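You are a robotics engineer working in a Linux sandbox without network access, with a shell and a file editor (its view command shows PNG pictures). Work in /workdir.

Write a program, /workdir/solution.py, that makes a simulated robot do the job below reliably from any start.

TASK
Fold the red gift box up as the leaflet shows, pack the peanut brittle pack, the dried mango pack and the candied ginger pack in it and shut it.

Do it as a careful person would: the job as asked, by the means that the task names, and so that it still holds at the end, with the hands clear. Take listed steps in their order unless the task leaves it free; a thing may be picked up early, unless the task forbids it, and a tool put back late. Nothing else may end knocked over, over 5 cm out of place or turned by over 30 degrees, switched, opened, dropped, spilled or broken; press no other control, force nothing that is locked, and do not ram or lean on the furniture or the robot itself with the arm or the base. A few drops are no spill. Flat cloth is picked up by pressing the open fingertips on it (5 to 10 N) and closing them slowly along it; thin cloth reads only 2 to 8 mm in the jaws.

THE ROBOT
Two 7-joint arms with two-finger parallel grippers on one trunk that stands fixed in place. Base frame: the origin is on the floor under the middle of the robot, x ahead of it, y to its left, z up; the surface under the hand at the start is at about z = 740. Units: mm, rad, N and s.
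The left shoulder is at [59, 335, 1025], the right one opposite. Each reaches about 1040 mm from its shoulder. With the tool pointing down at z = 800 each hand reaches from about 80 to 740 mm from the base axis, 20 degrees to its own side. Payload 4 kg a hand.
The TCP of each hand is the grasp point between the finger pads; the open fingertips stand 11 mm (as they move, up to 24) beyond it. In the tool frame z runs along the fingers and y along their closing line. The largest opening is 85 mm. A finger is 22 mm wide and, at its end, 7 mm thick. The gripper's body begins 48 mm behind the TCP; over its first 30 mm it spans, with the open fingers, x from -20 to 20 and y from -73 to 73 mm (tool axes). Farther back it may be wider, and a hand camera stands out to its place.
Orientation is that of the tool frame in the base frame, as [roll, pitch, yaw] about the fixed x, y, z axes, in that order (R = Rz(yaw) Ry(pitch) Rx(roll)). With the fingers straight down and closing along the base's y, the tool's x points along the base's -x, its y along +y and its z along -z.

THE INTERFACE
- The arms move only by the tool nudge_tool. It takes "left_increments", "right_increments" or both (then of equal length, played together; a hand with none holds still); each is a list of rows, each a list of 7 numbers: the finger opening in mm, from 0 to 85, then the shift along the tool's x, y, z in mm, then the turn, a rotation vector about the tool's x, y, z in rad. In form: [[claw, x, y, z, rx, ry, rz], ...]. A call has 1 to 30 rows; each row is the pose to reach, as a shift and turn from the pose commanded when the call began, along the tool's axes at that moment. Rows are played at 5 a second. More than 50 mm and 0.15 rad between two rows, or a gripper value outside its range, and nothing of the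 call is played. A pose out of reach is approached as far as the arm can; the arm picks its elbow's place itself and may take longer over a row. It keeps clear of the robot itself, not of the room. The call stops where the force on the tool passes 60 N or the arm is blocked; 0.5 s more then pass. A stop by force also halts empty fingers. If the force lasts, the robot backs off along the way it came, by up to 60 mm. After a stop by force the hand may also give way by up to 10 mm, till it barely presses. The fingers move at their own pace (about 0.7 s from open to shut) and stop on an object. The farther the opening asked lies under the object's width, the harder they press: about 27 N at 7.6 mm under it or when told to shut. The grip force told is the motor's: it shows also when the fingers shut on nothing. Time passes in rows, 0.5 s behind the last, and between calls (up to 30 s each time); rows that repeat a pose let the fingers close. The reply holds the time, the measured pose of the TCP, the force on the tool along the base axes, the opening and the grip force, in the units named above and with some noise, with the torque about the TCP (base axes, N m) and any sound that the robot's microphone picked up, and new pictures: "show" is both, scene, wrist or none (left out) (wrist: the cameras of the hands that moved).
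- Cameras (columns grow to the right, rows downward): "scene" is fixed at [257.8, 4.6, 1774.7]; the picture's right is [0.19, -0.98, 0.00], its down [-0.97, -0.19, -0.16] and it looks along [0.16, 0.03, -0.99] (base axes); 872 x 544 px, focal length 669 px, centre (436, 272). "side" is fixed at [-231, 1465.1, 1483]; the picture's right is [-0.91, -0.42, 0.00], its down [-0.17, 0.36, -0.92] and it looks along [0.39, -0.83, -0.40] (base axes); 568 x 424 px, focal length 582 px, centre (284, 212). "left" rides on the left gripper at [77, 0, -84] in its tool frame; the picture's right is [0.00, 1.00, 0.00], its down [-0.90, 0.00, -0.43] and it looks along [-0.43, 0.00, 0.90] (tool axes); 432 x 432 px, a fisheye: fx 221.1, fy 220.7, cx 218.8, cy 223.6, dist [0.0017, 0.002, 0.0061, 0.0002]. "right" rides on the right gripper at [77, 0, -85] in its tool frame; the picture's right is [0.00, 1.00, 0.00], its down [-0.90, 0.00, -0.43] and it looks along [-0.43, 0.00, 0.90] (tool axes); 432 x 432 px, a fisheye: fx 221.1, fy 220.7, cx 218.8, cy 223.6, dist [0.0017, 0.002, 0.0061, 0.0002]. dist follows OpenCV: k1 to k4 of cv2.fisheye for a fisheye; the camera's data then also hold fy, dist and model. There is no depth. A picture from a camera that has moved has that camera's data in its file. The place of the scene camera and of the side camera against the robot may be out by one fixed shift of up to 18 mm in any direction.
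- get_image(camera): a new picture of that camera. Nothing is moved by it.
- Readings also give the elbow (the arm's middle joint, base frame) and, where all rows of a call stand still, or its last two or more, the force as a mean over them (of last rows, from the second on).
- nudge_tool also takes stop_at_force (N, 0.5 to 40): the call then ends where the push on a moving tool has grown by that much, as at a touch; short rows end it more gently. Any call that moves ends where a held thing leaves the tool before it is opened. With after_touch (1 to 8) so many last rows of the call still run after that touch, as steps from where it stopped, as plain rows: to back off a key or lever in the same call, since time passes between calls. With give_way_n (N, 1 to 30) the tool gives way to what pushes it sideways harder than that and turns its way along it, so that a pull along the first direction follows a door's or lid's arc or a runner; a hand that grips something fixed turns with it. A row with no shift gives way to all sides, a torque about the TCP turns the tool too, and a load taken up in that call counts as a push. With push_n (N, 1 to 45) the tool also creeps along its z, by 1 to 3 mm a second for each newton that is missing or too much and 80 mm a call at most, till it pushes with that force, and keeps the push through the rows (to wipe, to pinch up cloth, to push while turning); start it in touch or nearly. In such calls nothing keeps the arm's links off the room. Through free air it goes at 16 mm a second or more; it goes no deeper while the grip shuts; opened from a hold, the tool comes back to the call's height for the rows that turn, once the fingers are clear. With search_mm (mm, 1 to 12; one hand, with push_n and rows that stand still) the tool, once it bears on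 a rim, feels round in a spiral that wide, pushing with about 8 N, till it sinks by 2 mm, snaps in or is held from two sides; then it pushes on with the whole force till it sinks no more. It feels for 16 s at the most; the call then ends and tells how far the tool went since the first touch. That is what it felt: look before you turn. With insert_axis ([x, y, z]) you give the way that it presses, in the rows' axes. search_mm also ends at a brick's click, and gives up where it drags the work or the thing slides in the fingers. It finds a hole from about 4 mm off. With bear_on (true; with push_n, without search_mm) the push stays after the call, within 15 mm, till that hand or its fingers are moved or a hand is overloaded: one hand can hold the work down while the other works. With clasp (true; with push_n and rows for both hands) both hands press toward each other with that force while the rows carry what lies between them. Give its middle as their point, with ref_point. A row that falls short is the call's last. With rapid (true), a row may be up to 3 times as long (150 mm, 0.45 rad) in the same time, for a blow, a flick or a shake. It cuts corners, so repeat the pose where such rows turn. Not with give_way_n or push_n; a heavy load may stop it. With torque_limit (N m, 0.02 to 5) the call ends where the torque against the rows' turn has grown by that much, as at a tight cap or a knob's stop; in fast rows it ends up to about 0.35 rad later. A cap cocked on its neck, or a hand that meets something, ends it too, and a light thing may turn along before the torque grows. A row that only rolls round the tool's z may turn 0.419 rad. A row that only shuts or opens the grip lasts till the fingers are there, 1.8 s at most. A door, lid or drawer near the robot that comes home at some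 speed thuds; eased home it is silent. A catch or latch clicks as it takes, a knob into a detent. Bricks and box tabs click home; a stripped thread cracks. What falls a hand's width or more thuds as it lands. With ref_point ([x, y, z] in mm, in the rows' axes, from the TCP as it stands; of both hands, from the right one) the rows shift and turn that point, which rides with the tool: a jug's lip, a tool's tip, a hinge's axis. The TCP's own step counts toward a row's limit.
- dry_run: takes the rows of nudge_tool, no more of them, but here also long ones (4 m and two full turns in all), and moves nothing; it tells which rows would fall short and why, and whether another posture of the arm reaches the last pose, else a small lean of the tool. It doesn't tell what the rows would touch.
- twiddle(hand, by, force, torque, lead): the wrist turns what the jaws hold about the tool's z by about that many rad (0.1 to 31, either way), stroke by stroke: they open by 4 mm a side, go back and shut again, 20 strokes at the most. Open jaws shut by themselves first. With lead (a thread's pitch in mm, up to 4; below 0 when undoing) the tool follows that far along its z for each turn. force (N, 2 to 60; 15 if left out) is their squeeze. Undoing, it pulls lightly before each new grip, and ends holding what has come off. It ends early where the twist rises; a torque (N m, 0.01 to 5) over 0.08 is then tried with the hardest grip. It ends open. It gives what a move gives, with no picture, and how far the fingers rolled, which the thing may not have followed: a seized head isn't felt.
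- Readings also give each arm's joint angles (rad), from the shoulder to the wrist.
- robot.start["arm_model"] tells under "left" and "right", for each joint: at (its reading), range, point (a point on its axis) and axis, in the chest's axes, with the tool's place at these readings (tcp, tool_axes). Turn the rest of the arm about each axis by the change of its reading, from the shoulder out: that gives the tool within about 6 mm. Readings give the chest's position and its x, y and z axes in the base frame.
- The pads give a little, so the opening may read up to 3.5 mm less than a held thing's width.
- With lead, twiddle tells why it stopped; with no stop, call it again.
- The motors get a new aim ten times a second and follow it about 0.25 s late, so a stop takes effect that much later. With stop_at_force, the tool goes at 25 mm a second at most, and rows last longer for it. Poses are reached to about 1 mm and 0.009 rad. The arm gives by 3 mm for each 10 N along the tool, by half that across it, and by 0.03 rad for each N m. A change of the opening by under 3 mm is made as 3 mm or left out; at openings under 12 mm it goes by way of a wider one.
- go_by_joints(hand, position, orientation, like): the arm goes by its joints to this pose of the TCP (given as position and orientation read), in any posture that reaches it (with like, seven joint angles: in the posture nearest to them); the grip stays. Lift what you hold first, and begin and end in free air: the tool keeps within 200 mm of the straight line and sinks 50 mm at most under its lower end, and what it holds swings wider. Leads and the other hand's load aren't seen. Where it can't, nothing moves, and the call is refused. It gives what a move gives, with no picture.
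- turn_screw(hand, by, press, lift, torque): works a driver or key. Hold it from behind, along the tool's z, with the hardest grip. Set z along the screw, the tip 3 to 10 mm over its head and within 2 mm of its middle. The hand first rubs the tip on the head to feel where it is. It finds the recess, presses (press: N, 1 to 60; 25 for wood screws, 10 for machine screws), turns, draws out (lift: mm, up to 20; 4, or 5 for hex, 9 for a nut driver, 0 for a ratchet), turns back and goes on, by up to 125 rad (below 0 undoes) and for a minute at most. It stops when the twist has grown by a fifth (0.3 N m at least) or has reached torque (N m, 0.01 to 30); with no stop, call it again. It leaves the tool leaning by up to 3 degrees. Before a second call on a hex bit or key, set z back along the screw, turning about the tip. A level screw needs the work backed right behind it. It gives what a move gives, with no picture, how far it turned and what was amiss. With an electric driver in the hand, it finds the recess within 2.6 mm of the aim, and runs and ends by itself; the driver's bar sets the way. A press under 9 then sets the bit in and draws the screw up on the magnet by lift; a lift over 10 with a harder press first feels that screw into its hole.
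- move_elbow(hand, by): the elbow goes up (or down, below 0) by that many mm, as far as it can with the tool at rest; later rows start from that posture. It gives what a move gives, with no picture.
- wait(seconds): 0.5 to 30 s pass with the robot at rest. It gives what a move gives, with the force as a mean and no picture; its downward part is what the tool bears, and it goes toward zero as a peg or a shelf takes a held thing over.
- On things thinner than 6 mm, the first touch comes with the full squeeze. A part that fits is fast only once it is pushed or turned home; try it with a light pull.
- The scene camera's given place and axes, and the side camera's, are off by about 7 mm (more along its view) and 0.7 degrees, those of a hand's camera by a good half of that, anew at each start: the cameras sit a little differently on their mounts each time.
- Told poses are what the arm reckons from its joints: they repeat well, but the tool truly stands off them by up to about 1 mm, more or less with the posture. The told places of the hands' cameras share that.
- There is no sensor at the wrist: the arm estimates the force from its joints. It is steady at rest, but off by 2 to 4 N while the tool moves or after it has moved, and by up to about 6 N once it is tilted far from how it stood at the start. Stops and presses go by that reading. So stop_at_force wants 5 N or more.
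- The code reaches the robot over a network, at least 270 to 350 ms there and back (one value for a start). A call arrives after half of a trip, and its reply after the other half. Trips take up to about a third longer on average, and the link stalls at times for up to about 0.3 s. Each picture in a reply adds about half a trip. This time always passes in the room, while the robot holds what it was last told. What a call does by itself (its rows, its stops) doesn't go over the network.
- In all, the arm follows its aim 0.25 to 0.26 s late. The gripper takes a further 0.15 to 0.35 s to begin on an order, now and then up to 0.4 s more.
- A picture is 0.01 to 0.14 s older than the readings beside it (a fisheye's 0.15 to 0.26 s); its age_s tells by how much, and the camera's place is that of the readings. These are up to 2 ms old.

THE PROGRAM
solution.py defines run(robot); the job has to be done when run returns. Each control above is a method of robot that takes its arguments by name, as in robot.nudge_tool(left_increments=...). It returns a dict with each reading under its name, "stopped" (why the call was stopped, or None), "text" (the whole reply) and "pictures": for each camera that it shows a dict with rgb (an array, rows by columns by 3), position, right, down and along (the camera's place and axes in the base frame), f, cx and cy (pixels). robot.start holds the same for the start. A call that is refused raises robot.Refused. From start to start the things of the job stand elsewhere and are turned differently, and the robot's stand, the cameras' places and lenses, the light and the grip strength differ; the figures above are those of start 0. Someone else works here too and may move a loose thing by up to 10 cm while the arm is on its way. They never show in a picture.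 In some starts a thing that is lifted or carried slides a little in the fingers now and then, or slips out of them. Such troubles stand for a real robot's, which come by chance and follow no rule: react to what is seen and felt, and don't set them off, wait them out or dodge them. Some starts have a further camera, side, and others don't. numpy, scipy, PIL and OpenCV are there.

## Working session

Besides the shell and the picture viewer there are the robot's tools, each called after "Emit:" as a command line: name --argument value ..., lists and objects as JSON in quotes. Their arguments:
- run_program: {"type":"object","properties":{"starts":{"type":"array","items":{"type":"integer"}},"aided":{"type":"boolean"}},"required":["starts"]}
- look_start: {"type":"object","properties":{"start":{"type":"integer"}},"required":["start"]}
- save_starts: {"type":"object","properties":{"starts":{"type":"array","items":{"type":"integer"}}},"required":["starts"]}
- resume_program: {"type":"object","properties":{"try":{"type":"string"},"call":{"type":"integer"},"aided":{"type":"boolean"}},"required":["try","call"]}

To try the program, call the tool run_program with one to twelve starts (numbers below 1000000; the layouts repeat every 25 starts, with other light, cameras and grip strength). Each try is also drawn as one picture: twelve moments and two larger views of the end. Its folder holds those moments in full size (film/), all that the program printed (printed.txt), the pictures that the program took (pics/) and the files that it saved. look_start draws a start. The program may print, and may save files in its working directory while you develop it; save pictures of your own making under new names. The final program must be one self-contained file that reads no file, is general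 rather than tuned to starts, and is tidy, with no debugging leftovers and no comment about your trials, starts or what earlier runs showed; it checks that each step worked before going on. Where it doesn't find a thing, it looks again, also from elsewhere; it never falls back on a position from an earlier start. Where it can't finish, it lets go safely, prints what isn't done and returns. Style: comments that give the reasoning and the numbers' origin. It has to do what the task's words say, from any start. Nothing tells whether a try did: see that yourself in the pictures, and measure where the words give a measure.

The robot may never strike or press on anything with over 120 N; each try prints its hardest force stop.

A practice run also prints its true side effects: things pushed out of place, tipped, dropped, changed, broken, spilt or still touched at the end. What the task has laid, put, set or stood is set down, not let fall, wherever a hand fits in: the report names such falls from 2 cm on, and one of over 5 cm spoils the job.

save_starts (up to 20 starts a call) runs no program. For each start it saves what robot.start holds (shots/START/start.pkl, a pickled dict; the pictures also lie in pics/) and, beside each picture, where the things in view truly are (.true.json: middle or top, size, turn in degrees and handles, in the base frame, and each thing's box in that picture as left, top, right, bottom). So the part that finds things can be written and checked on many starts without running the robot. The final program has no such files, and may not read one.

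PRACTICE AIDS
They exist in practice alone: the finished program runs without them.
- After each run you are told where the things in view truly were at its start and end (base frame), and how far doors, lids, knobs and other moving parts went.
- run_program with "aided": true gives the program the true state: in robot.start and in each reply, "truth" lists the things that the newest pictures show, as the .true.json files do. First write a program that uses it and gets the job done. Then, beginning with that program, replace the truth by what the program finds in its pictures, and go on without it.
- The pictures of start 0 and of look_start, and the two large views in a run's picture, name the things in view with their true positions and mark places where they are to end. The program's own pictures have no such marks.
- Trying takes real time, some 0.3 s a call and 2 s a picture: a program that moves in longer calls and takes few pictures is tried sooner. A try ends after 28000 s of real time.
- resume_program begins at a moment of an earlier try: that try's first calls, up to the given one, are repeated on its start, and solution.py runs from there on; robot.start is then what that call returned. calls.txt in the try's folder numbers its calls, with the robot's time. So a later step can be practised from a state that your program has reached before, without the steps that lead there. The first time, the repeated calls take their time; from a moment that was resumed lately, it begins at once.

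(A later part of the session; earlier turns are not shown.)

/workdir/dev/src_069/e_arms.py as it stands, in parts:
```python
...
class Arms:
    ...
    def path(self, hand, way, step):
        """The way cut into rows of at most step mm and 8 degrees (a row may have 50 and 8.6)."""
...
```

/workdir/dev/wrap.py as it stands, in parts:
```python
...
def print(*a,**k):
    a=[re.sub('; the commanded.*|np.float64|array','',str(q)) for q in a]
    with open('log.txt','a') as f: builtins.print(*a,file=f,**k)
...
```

View /workdir/runs/069_start220/film.png

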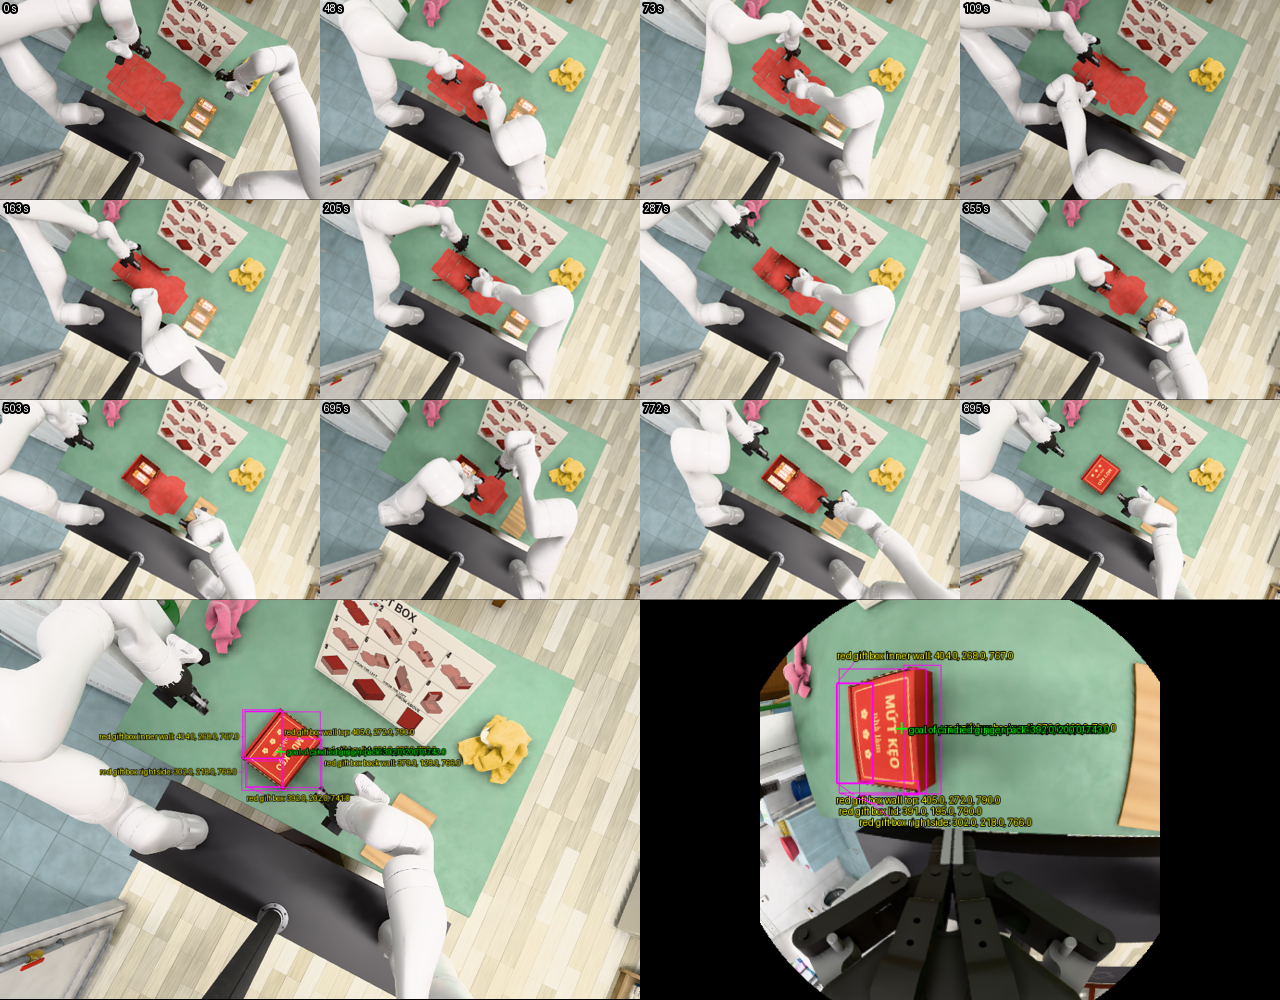

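```bash
cd /workdir && cat scratch/pics.py | head -30; awk 'NR>=205 && NR<=300' runs/069_start220/calls.txt | cut -c1-110 | awk '{printf "%s | ", $0; if (NR%2==0) print ""}' | head -60
```

```text
"""pics.py run n n ... : the pictures taken at or just before those calls"""
import sys; sys.path.insert(0,'/workdir/scratch')
from ov import *
ims=[]
for a in sys.argv[1:]:
    if '_' in a: D=load(a); continue
    p=[p for p in D['pics'] if p['n']<=int(a)][-1]; im=p['pic']['rgb'][:,:,::-1].copy(); cv2.putText(im,str(p['n'])+p['cam'][0],(5,20),0,0.6,(0,255,255),2); ims.append(im)
k=3 if len(ims)>4 or len(ims)==3 else 2
while len(ims)%k: ims.append(ims[0]*0)
cv2.imwrite('/workdir/scratch/m.png',np.vstack([np.hstack(ims[i:i+k]) for i in range(0,len(ims),k)]))
205 418.7 s get_image | 206 421.2 s nudge_tool | 
207 423.1 s nudge_tool | 208 425.4 s nudge_tool | 
209 427.1 s nudge_tool | 210 431.3 s nudge_tool | 
211 431.6 s get_image | 212 432.0 s get_image | 
213 433.3 s nudge_tool | 214 436.4 s nudge_tool | 
215 439.7 s nudge_tool | 216 441.1 s nudge_tool | 
217 444.9 s nudge_tool | 218 447.1 s nudge_tool | 
219 447.4 s get_image | 220 449.9 s nudge_tool | 
221 450.2 s get_image | 222 458.3 s nudge_tool | 
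223 459.6 s nudge_tool | 224 459.8 s get_image | 
225 461.6 s nudge_tool | 226 466.6 s go_by_joints | 
227 467.9 s wait | 228 468.2 s get_image | 
229 477.4 s nudge_tool | 230 477.7 s get_image | 
231 479.9 s nudge_tool | 232 481.8 s nudge_tool | 
233 484.0 s nudge_tool | 234 485.7 s nudge_tool | 
235 489.9 s nudge_tool | 236 490.2 s get_image | 
237 490.7 s get_image | 238 492.0 s nudge_tool | 
239 495.1 s nudge_tool | 240 498.3 s nudge_tool | 
241 499.7 s nudge_tool | 242 503.4 s nudge_tool | 
243 506.3 s go_by_joints | 244 507.6 s wait | 
245 510.6 s nudge_tool | 246 510.9 s get_image | 
247 512.6 s nudge_tool | 248 512.9 s get_image | 
249 520.3 s nudge_tool | 250 521.5 s nudge_tool | 
251 521.8 s get_image | 252 523.5 s nudge_tool | 
253 523.8 s get_image | 254 532.4 s nudge_tool | 
255 534.2 s nudge_tool | 256 537.8 s nudge_tool | 
257 540.9 s nudge_tool | 258 545.1 s nudge_tool | 
259 545.4 s get_image | 260 547.8 s nudge_tool | 
261 549.6 s nudge_tool | 262 552.0 s nudge_tool | 
263 553.8 s nudge_tool | 264 558.0 s nudge_tool | 
265 558.3 s get_image | 266 558.8 s get_image | 
267 560.0 s nudge_tool | 268 563.1 s nudge_tool | 
269 566.3 s nudge_tool | 270 567.7 s nudge_tool | 
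271 571.9 s nudge_tool | 272 574.1 s nudge_tool | 
273 574.4 s get_image | 274 576.3 s nudge_tool | 
275 576.6 s get_image | 276 585.2 s nudge_tool | 
277 588.6 s nudge_tool | 278 588.9 s get_image | 
279 589.4 s get_image | 280 590.8 s nudge_tool | 
281 591.8 s nudge_tool | 282 593.2 s nudge_tool | 
283 594.4 s nudge_tool | 284 595.8 s nudge_tool | 
285 599.9 s nudge_tool | 286 601.9 s nudge_tool | 
287 606.7 s nudge_tool | 288 608.4 s nudge_tool | 
289 612.0 s nudge_tool | 290 612.4 s get_image | 
291 612.8 s get_image | 292 615.8 s nudge_tool | 
293 616.1 s get_image | 294 616.6 s get_image | 
295 618.0 s nudge_tool | 296 619.4 s nudge_tool | 
297 620.8 s nudge_tool | 298 622.0 s nudge_tool | 
299 622.2 s get_image | 300 622.7 s get_image | 
```

```bash
cd /workdir && python3 - <<'E'
import cv2,glob,numpy as np,os
def mont(run,lo,hi,k=6):
    fs=[f for f in sorted(glob.glob(f'runs/{run}/pics/*.png')) if lo<=int(os.path.basename(f)[:3])<=hi]
    ims=[]
    for f in fs:
        im=cv2.resize(cv2.imread(f),(260,260)); cv2.putText(im,os.path.basename(f)[:-4],(5,20),0,0.6,(0,255,255),2); ims.append(im)
    while len(ims)%k: ims.append(ims[0]*0)
    return np.vstack([np.hstack(ims[i:i+k]) for i in range(0,len(ims),k)])
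cv2.imwrite('scratch/m.png',mont('069_start220',208,330))
cv2.imwrite('scratch/a.png',mont('069_start226',208,345))
E
```

```text
(no output)
```

View /workdir/scratch/m.png

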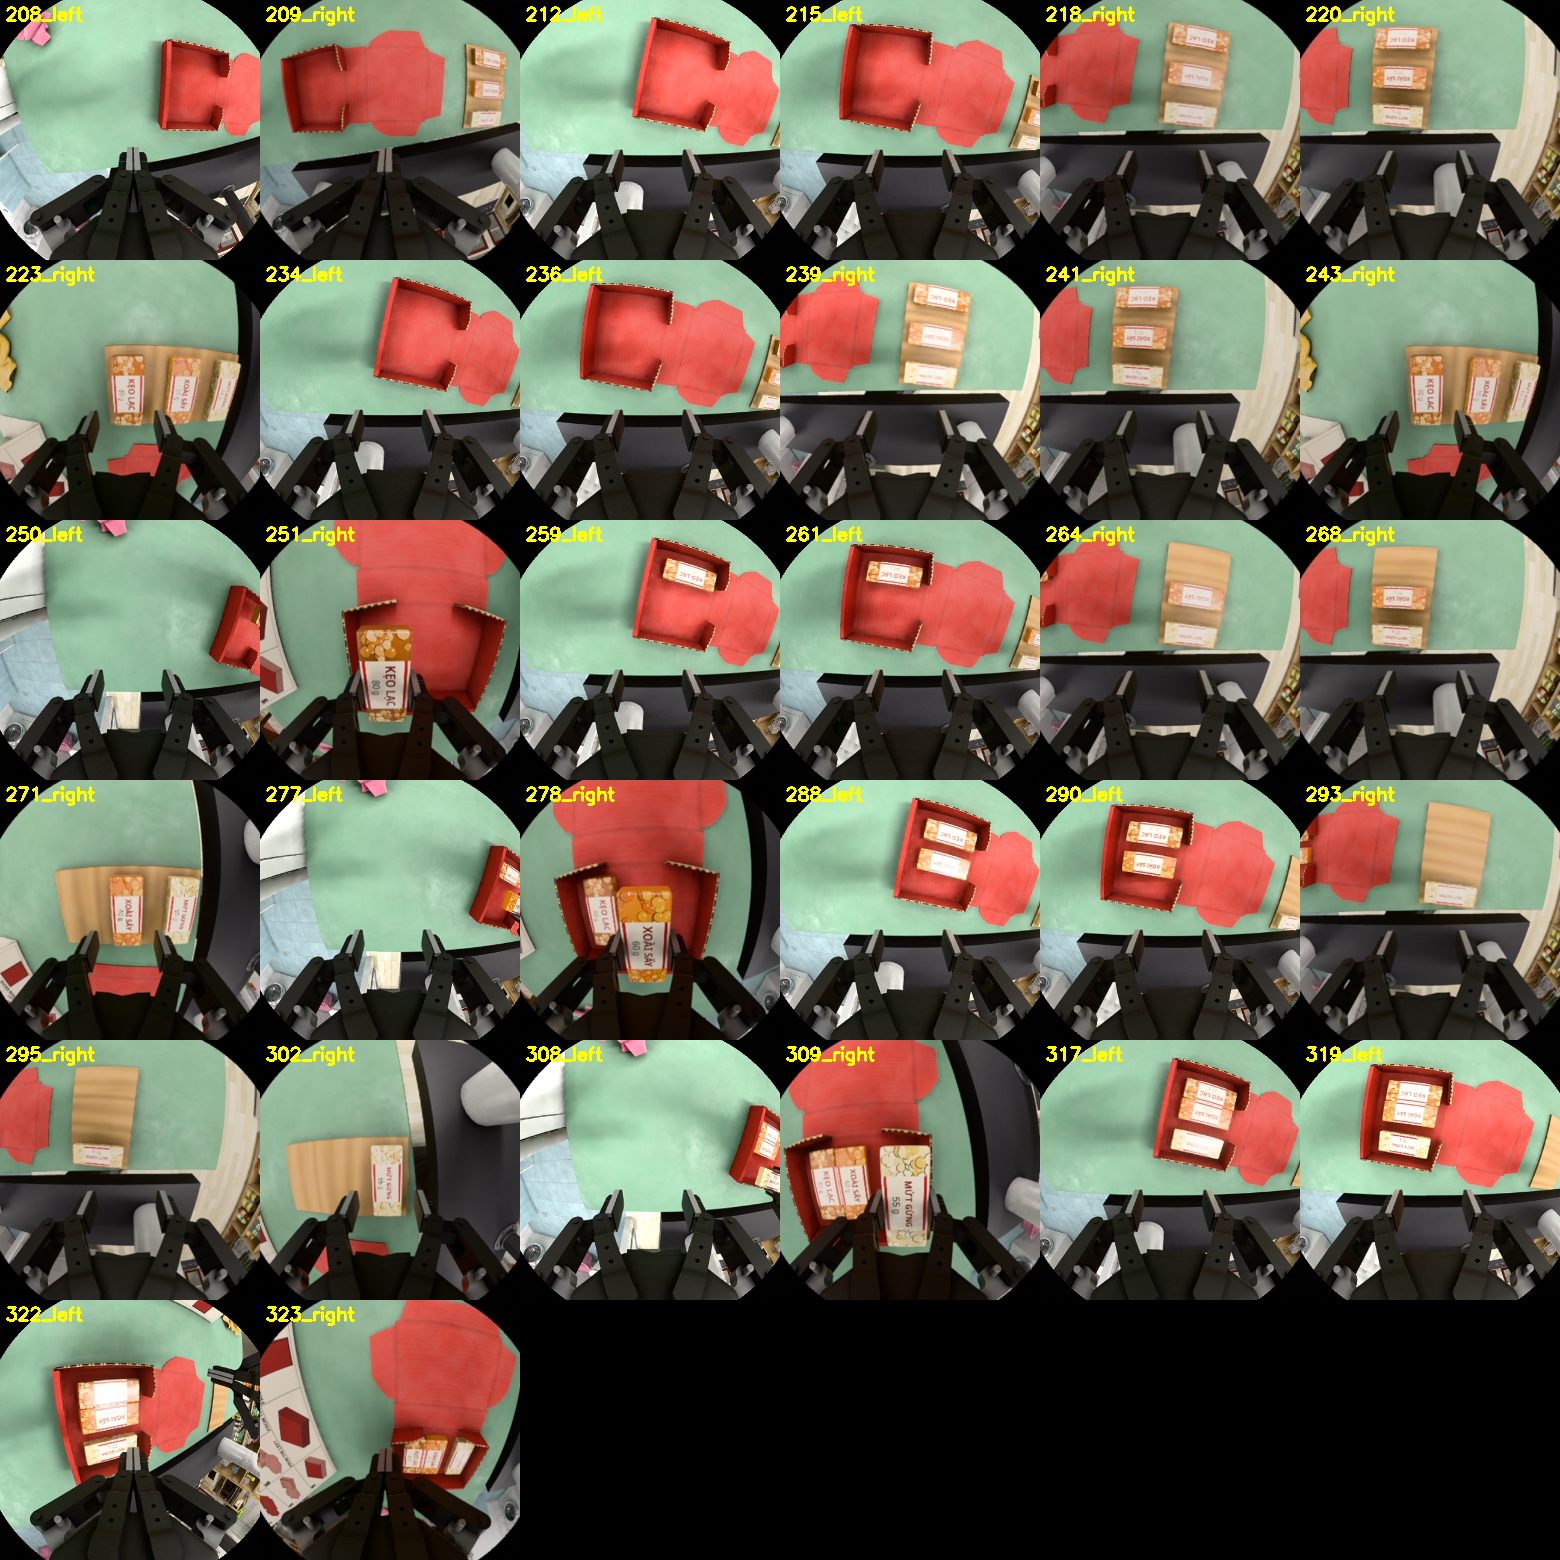

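View /workdir/scratch/a.png

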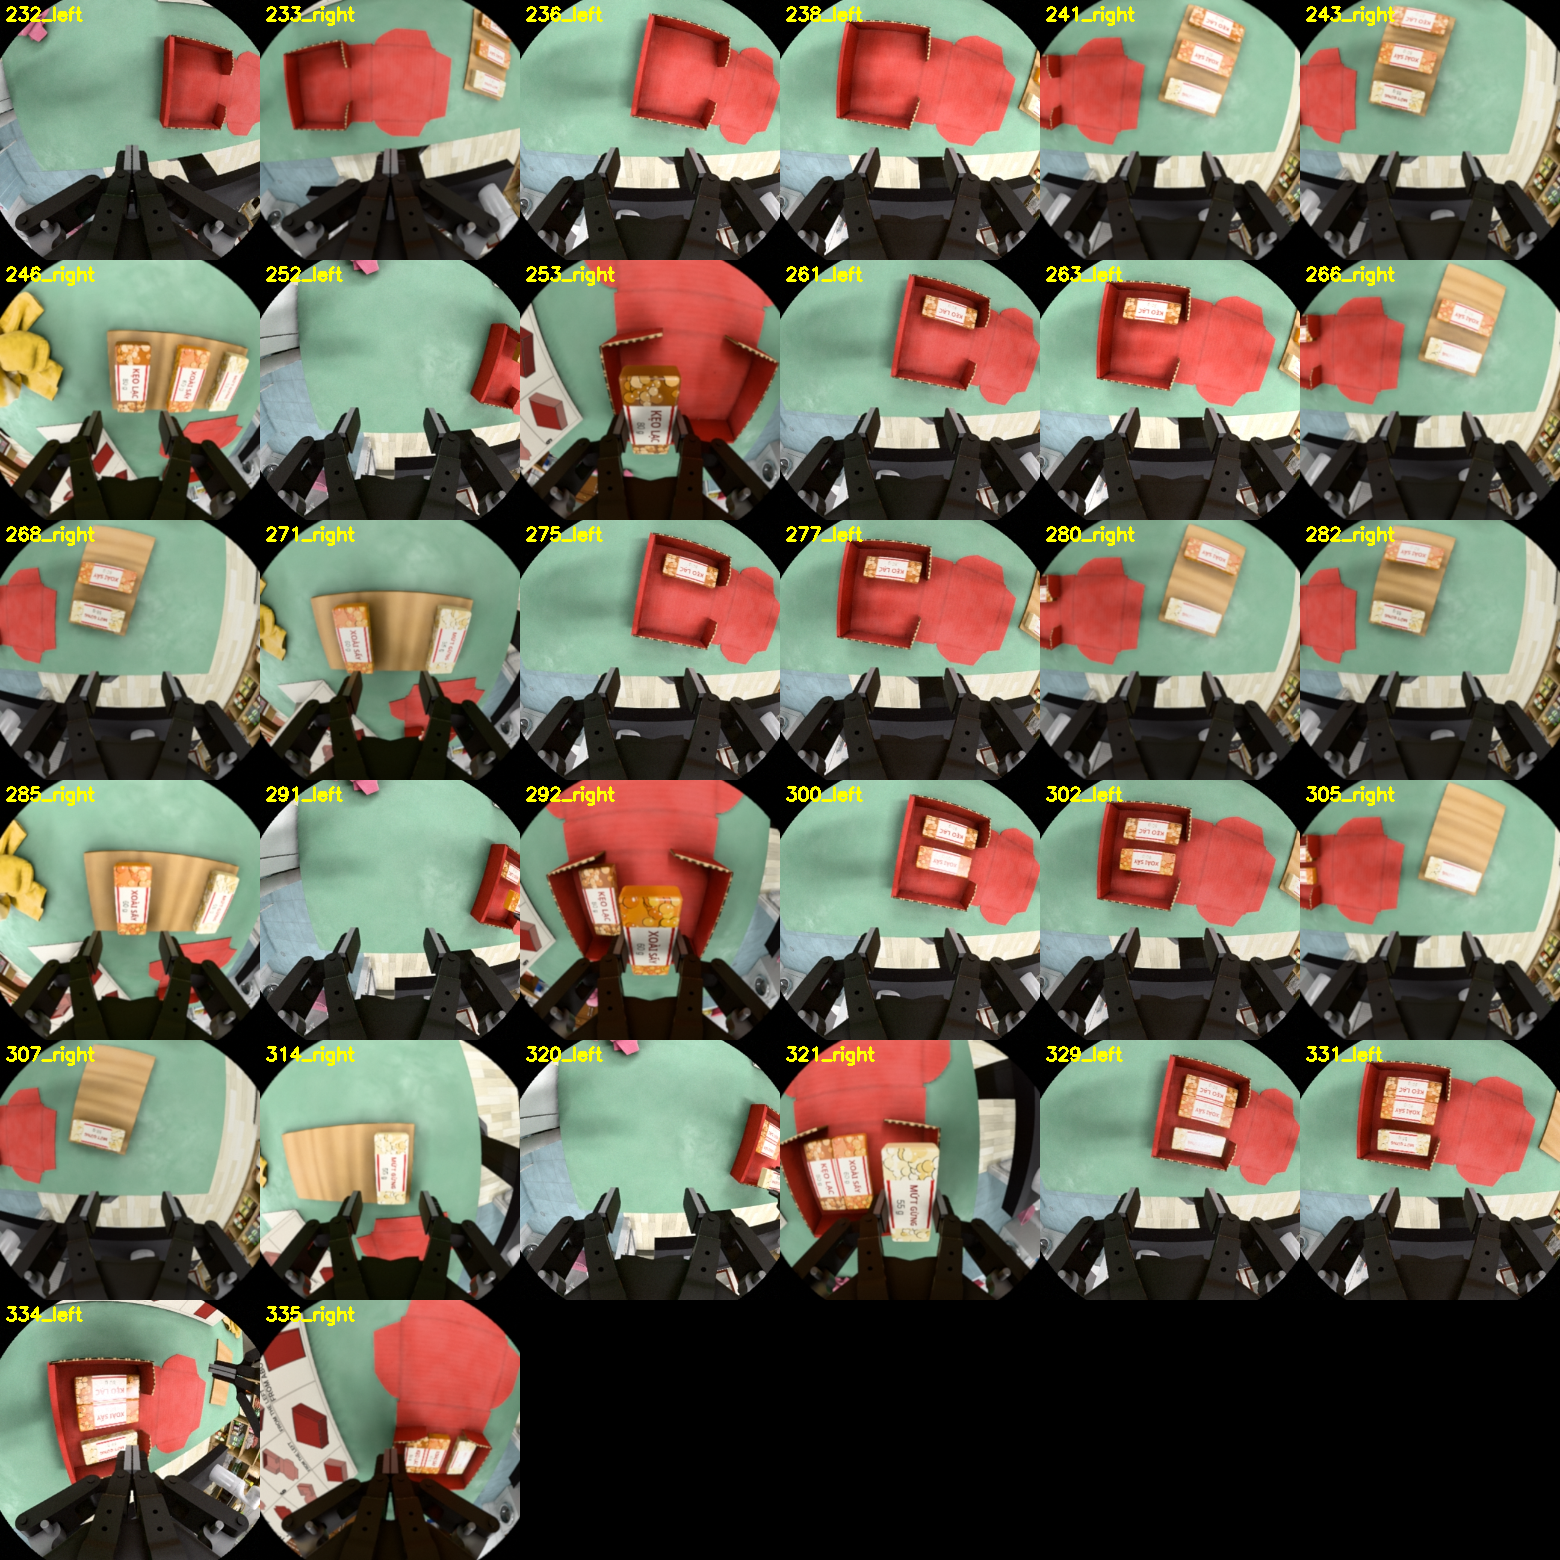

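```bash
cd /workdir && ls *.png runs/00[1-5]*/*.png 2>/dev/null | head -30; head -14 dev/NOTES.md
```

```text
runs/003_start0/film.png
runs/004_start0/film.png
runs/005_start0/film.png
```

```bash
cd /workdir && ls runs/069_start220/film; python3 - <<'E'
import cv2,glob,numpy as np
fs=sorted(glob.glob('runs/069_start220/film/*'))
im=cv2.imread(fs[-1]); print(fs[-1],im.shape)
a=cv2.imread('start0/pics/000_side.png'); print(a.shape)
s=cv2.imread('runs/069_start225/pics/007_left.png')
c=cv2.imread('runs/069_start228/pics/000_scene.png')
cv2.imwrite('scratch/m.png',cv2.resize(cv2.imread('runs/069_start220/pics/000_scene.png'),None,fx=1.7,fy=1.7,interpolation=cv2.INTER_CUBIC))
E
```

```text
00_0s.png
01_48s.png
02_73s.png
03_109s.png
04_163s.png
05_205s.png
06_287s.png
07_355s.png
08_503s.png
09_695s.png
10_772s.png
11_895s.png
runs/069_start220/film/11_895s.png (400, 640, 3)
(424, 568, 3)
```

View /workdir/scratch/m.png

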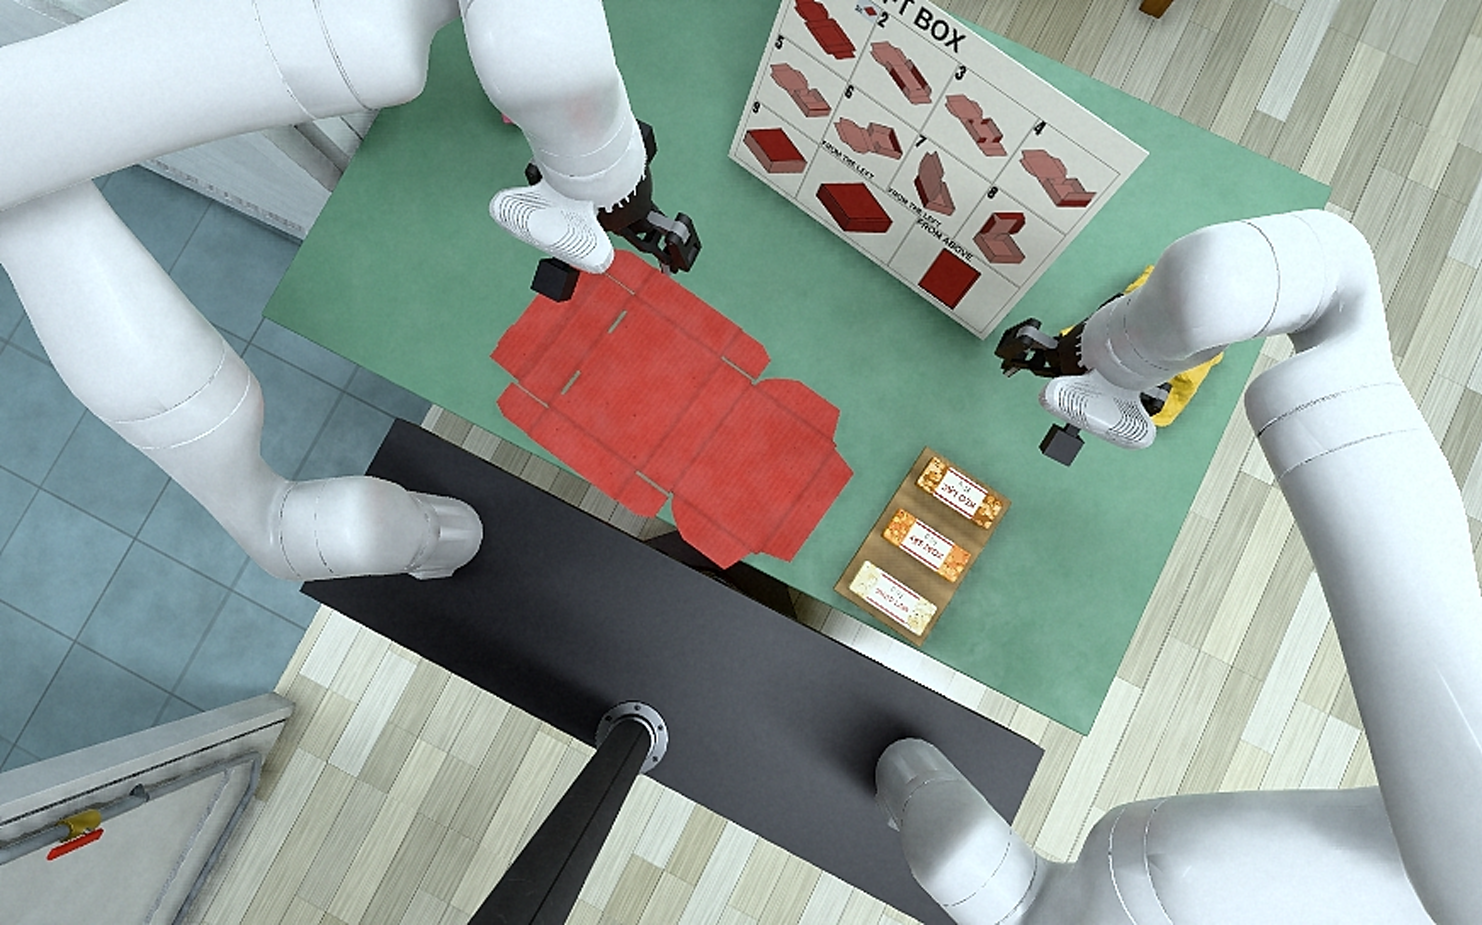

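Emit:
run_program --starts '[230,231,232,233,234,235,236,237,238,239,240,241]'

```text
start 230: the program ran to its end; ended at 816 s after 394 calls; force stops 0; side effects: none; picture: runs/070_start230/film.png
truly, at the start (base frame, mm): red gift box middle [461.0, 304.0, 741.0], turned 179.0 degrees; peanut brittle pack middle [481.0, -107.0, 758.0], turned -159.0 degrees; red gift box inside top [461.0, 303.0, 743.0], turned 179.0 degrees; dried mango pack middle [508.0, -180.0, 758.0], turned -159.0 degrees; candied ginger pack middle [536.0, -253.0, 758.0], turned -159.0 degrees; sweets board middle [508.0, -180.0, 744.0], turned -159.0 degrees; red gift box back wall middle [459.0, 206.0, 741.0], turned to -0.0 degrees (shut 90.0, open 0.0); red gift box left back ear middle [575.0, 205.0, 741.0], turned to 0.0 degrees (shut 90.0, open 0.0); red gift box left lid wing middle [563.0, 109.0, 741.0], turned to 0.0 degrees (shut 90.0, open 0.0); red gift box lid middle [458.0, 113.0, 741.0], turned to -0.0 degrees (shut 90.0, open 0.0); gift box leaflet middle [749.0, 218.0, 873.0], turned -79.0 degrees; red gift box left side middle [576.0, 303.0, 741.0], turned to 0.0 degrees (shut 90.0, open 0.0); red gift box lid flap middle [456.0, 25.0, 741.0], turned to 0.0 degrees (shut 90.0, open 0.0); red gift box right back ear middle [344.0, 208.0, 741.0], turned to 0.0 degrees (shut 90.0, open 0.0); red gift box right lid wing middle [352.0, 112.0, 741.0], turned to 0.0 degrees (shut 90.0, open 0.0); yellow t-shirt middle [741.0, -267.0, 772.0], its own corners (two of the hem, then the upper outer ends) [[639.0, -294.0, 742.0], [728.0, -308.0, 741.0], [814.0, -339.0, 743.0], [703.0, -173.0, 741.0]], the middle of its top edge [837.0, -233.0, 749.0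], 23% lying open
truly, at the end (base frame, mm): red gift box middle [430.0, 282.0, 741.0], turned -180.0 degrees; peanut brittle pack middle [483.0, 274.0, 753.0], turned -90.0 degrees; red gift box inside top [430.0, 280.0, 743.0], turned -180.0 degrees; dried mango pack middle [441.0, 277.0, 753.0], turned -90.0 degrees; candied ginger pack middle [375.0, 276.0, 753.0], turned -88.0 degrees; red gift box wall top middle [429.0, 353.0, 790.0], turned to 82.6 degrees (shut 90.0, open 0.0); red gift box right front ear middle [367.0, 352.0, 766.0], turned to 89.6 degrees (shut 90.0, open 0.0); red gift box front wall middle [429.0, 356.0, 766.0], turned to 89.4 degrees (shut 90.0, open 0.0); red gift box inner wall middle [429.0, 349.0, 767.0], turned to 96.5 degrees (shut 90.0, open 0.0); red gift box lid flap middle [429.0, 344.0, 770.0], turned to 87.0 degrees (shut 90.0, open 0.0); red gift box right back ear middle [366.0, 210.0, 766.0], turned to 89.4 degrees (shut 90.0, open 0.0); red gift box back wall middle [431.0, 206.0, 766.0], turned to 87.4 degrees (shut 90.0, open 0.0); red gift box left front ear middle [492.0, 353.0, 766.0], turned to 89.6 degrees (shut 90.0, open 0.0); red gift box lid middle [430.0, 274.0, 789.0], turned to 92.6 degrees (shut 90.0, open 0.0); red gift box left back ear middle [495.0, 211.0, 766.0], turned to 89.4 degrees (shut 90.0, open 0.0); red gift box right lid wing middle [344.0, 277.0, 771.0], turned to 94.5 degrees (shut 90.0, open 0.0)
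truly, parts that move: red gift box back wall turns from 90 (shut) to 0 (open) degrees: -0 at the start, -0.9 to 90.6 on the way, 87.4 at the end; red gift box left back ear turns from 90 (shut) to 0 (open) degrees: 0 at the start, -75.3 to 147.4 on the way, 89.4 at the end; red gift box left lid wing turns from 90 (shut) to 0 (open) degrees: 0 at the start, 0 to 165.6 on the way, 94.3 at the end; red gift box lid turns from 90 (shut) to 0 (open) degrees: -0 at the start, -2.9 to 92.6 on the way, 92.6 at the end; red gift box left side turns from 90 (shut) to 0 (open) degrees: 0 at the start, 0 to 159.8 on the way, 89.5 at the end; red gift box lid flap turns from 90 (shut) to 0 (open) degrees: 0 at the start, -5.2 to 131.6 on the way, 87 at the end; red gift box right back ear turns from 90 (shut) to 0 (open) degrees: 0 at the start, -74.1 to 148.6 on the way, 89.4 at the end; red gift box right lid wing turns from 90 (shut) to 0 (open) degrees: 0 at the start, 0 to 165.6 on the way, 94.5 at the end

start 231: the program ran to its end; ended at 819 s after 391 calls; force stops 0; side effects: none; picture: runs/070_start231/film.png
truly, at the start (base frame, mm): red gift box middle [449.0, 204.0, 741.0], turned -167.0 degrees; peanut brittle pack middle [340.0, -207.0, 758.0], turned -103.0 degrees; red gift box inside top [450.0, 202.0, 743.0], turned -167.0 degrees; dried mango pack middle [416.0, -225.0, 758.0], turned -103.0 degrees; candied ginger pack middle [492.0, -242.0, 758.0], turned -103.0 degrees; red gift box left back ear middle [584.0, 134.0, 741.0], turned to 0.0 degrees (shut 90.0, open 0.0); red gift box back wall middle [471.0, 108.0, 741.0], turned to -0.0 degrees (shut 90.0, open 0.0); red gift box left side middle [562.0, 230.0, 741.0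], turned to 0.0 degrees (shut 90.0, open 0.0); sweets board middle [416.0, -225.0, 744.0], turned -103.0 degrees; red gift box left lid wing middle [595.0, 38.0, 741.0], turned to 0.0 degrees (shut 90.0, open 0.0); red gift box lid middle [492.0, 17.0, 741.0], turned to -0.0 degrees (shut 90.0, open 0.0); red gift box front wall middle [427.0, 299.0, 741.0], turned to -0.0 degrees (shut 90.0, open 0.0); red gift box left front ear middle [539.0, 327.0, 741.0], turned to -0.0 degrees (shut 90.0, open 0.0); red gift box right back ear middle [359.0, 83.0, 741.0], turned to 0.0 degrees (shut 90.0, open 0.0); red gift box right side middle [337.0, 178.0, 741.0], turned to 0.0 degrees (shut 90.0, open 0.0); gift box leaflet middle [770.0, 65.0, 873.0], turned -94.0 degrees
truly, at the end (base frame, mm): red gift box middle [444.0, 186.0, 741.0], turned -168.0 degrees; peanut brittle pack middle [496.0, 189.0, 753.0], turned -79.0 degrees; red gift box inside top [444.0, 184.0, 743.0], turned -168.0 degrees; dried mango pack middle [454.0, 182.0, 753.0], turned -79.0 degrees; candied ginger pack middle [391.0, 169.0, 753.0], turned -78.0 degrees; red gift box wall top middle [429.0, 256.0, 790.0], turned to 82.9 degrees (shut 90.0, open 0.0); red gift box right front ear middle [368.0, 242.0, 766.0], turned to 89.6 degrees (shut 90.0, open 0.0); red gift box front wall middle [428.0, 259.0, 766.0], turned to 89.4 degrees (shut 90.0, open 0.0); red gift box lid flap middle [431.0, 247.0, 770.0], turned to 87.1 degrees (shut 90.0, open 0.0); red gift box inner wall middle [430.0, 252.0, 767.0], turned to 96.2 degrees (shut 90.0, open 0.0); red gift box right back ear middle [395.0, 103.0, 766.0], turned to 89.4 degrees (shut 90.0, open 0.0); red gift box back wall middle [459.0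, 112.0, 766.0], turned to 87.4 degrees (shut 90.0, open 0.0); red gift box left front ear middle [490.0, 268.0, 766.0], turned to 89.6 degrees (shut 90.0, open 0.0); red gift box lid middle [445.0, 179.0, 790.0], turned to 92.5 degrees (shut 90.0, open 0.0); red gift box right lid wing middle [361.0, 164.0, 772.0], turned to 93.9 degrees (shut 90.0, open 0.0); red gift box right side middle [354.0, 167.0, 766.0], turned to 89.5 degrees (shut 90.0, open 0.0)
truly, parts that move: red gift box left back ear turns from 90 (shut) to 0 (open) degrees: 0 at the start, -75.9 to 147.6 on the way, 89.4 at the end; red gift box back wall turns from 90 (shut) to 0 (open) degrees: -0 at the start, -0.9 to 90.5 on the way, 87.4 at the end; red gift box left side turns from 90 (shut) to 0 (open) degrees: 0 at the start, 0 to 160 on the way, 88.8 at the end; red gift box left lid wing turns from 90 (shut) to 0 (open) degrees: 0 at the start, 0 to 164.5 on the way, 93.8 at the end; red gift box lid turns from 90 (shut) to 0 (open) degrees: -0 at the start, -3 to 92.5 on the way, 92.5 at the end; red gift box front wall turns from 90 (shut) to 0 (open) degrees: -0 at the start, -0.1 to 90.6 on the way, 89.4 at the end; red gift box left front ear turns from 90 (shut) to 0 (open) degrees: -0 at the start, -76 to 149.4 on the way, 89.6 at the end; red gift box right back ear turns from 90 (shut) to 0 (open) degrees: 0 at the start, -75.8 to 147.5 on the way, 89.4 at the end

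start 232: the program ran to its end; ended at 805 s after 393 calls; force stops 0; side effects: none; picture: runs/070_start232/film.png
truly, at the start (base frame, mm): red gift box middle [465.0, 237.0, 741.0], turned 164.0 degrees; peanut brittle pack middle [539.0, -191.0, 758.0], turned 75.0 degrees; red gift box inside top [464.0, 235.0, 743.0], turned 164.0 degrees; dried mango pack middle [464.0, -170.0, 758.0], turned 75.0 degrees; candied ginger pack middle [389.0, -149.0, 758.0], turned 75.0 degrees; red gift box front wall middle [493.0, 331.0, 741.0], turned to -0.0 degrees (shut 90.0, open 0.0); red gift box left side middle [576.0, 204.0, 741.0], turned to 0.0 degrees (shut 90.0, open 0.0); sweets board middle [464.0, -170.0, 744.0], turned 75.0 degrees; red gift box back wall middle [437.0, 142.0, 741.0], turned to -0.0 degrees (shut 90.0, open 0.0); red gift box wall top middle [501.0, 357.0, 741.0], turned to -0.0 degrees (shut 90.0, open 0.0); red gift box left front ear middle [604.0, 300.0, 741.0], turned to -0.0 degrees (shut 90.0, open 0.0); red gift box right side middle [354.0, 269.0, 741.0], turned to 0.0 degrees (shut 90.0, open 0.0); red gift box inner wall middle [508.0, 383.0, 741.0], turned to -0.0 degrees (shut 90.0, open 0.0); red gift box left back ear middle [548.0, 110.0, 741.0], turned to 0.0 degrees (shut 90.0, open 0.0); red gift box right front ear middle [382.0, 365.0, 741.0], turned to -0.0 degrees (shut 90.0, open 0.0); red gift box right back ear middle [326.0, 176.0, 741.0], turned to 0.0 degrees (shut 90.0, open 0.0)
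truly, at the end (base frame, mm): red gift box middle [473.0, 238.0, 741.0], turned 178.0 degrees; peanut brittle pack middle [526.0, 225.0, 753.0], turned 89.0 degrees; red gift box inside top [472.0, 236.0, 743.0], turned 178.0 degrees; dried mango pack middle [483.0, 232.0, 753.0], turned 89.0 degrees; candied ginger pack middle [418.0, 232.0, 753.0], turned 89.0 degrees; red gift box wall top middle [475.0, 309.0, 790.0], turned to 87.6 degrees (shut 90.0, open 0.0); red gift box right front ear middle [412.0, 311.0, 766.0], turned to 89.6 degrees (shut 90.0, open 0.0); red gift box front wall middle [475.0, 312.0, 766.0], turned to 89.4 degrees (shut 90.0, open 0.0); red gift box lid flap middle [475.0, 301.0, 772.0], turned to 87.9 degrees (shut 90.0, open 0.0); red gift box inner wall middle [475.0, 305.0, 766.0], turned to 91.5 degrees (shut 90.0, open 0.0); red gift box right back ear middle [406.0, 169.0, 766.0], turned to 89.4 degrees (shut 90.0, open 0.0); red gift box back wall middle [470.0, 163.0, 766.0], turned to 87.3 degrees (shut 90.0, open 0.0); red gift box left front ear middle [537.0, 307.0, 766.0], turned to 89.6 degrees (shut 90.0, open 0.0); red gift box lid middle [472.0, 231.0, 791.0], turned to 91.6 degrees (shut 90.0, open 0.0); red gift box right lid wing middle [387.0, 237.0, 773.0], turned to 95.6 degrees (shut 90.0, open 0.0); red gift box left back ear middle [535.0, 165.0, 766.0], turned to 89.4 degrees (shut 90.0, open 0.0)
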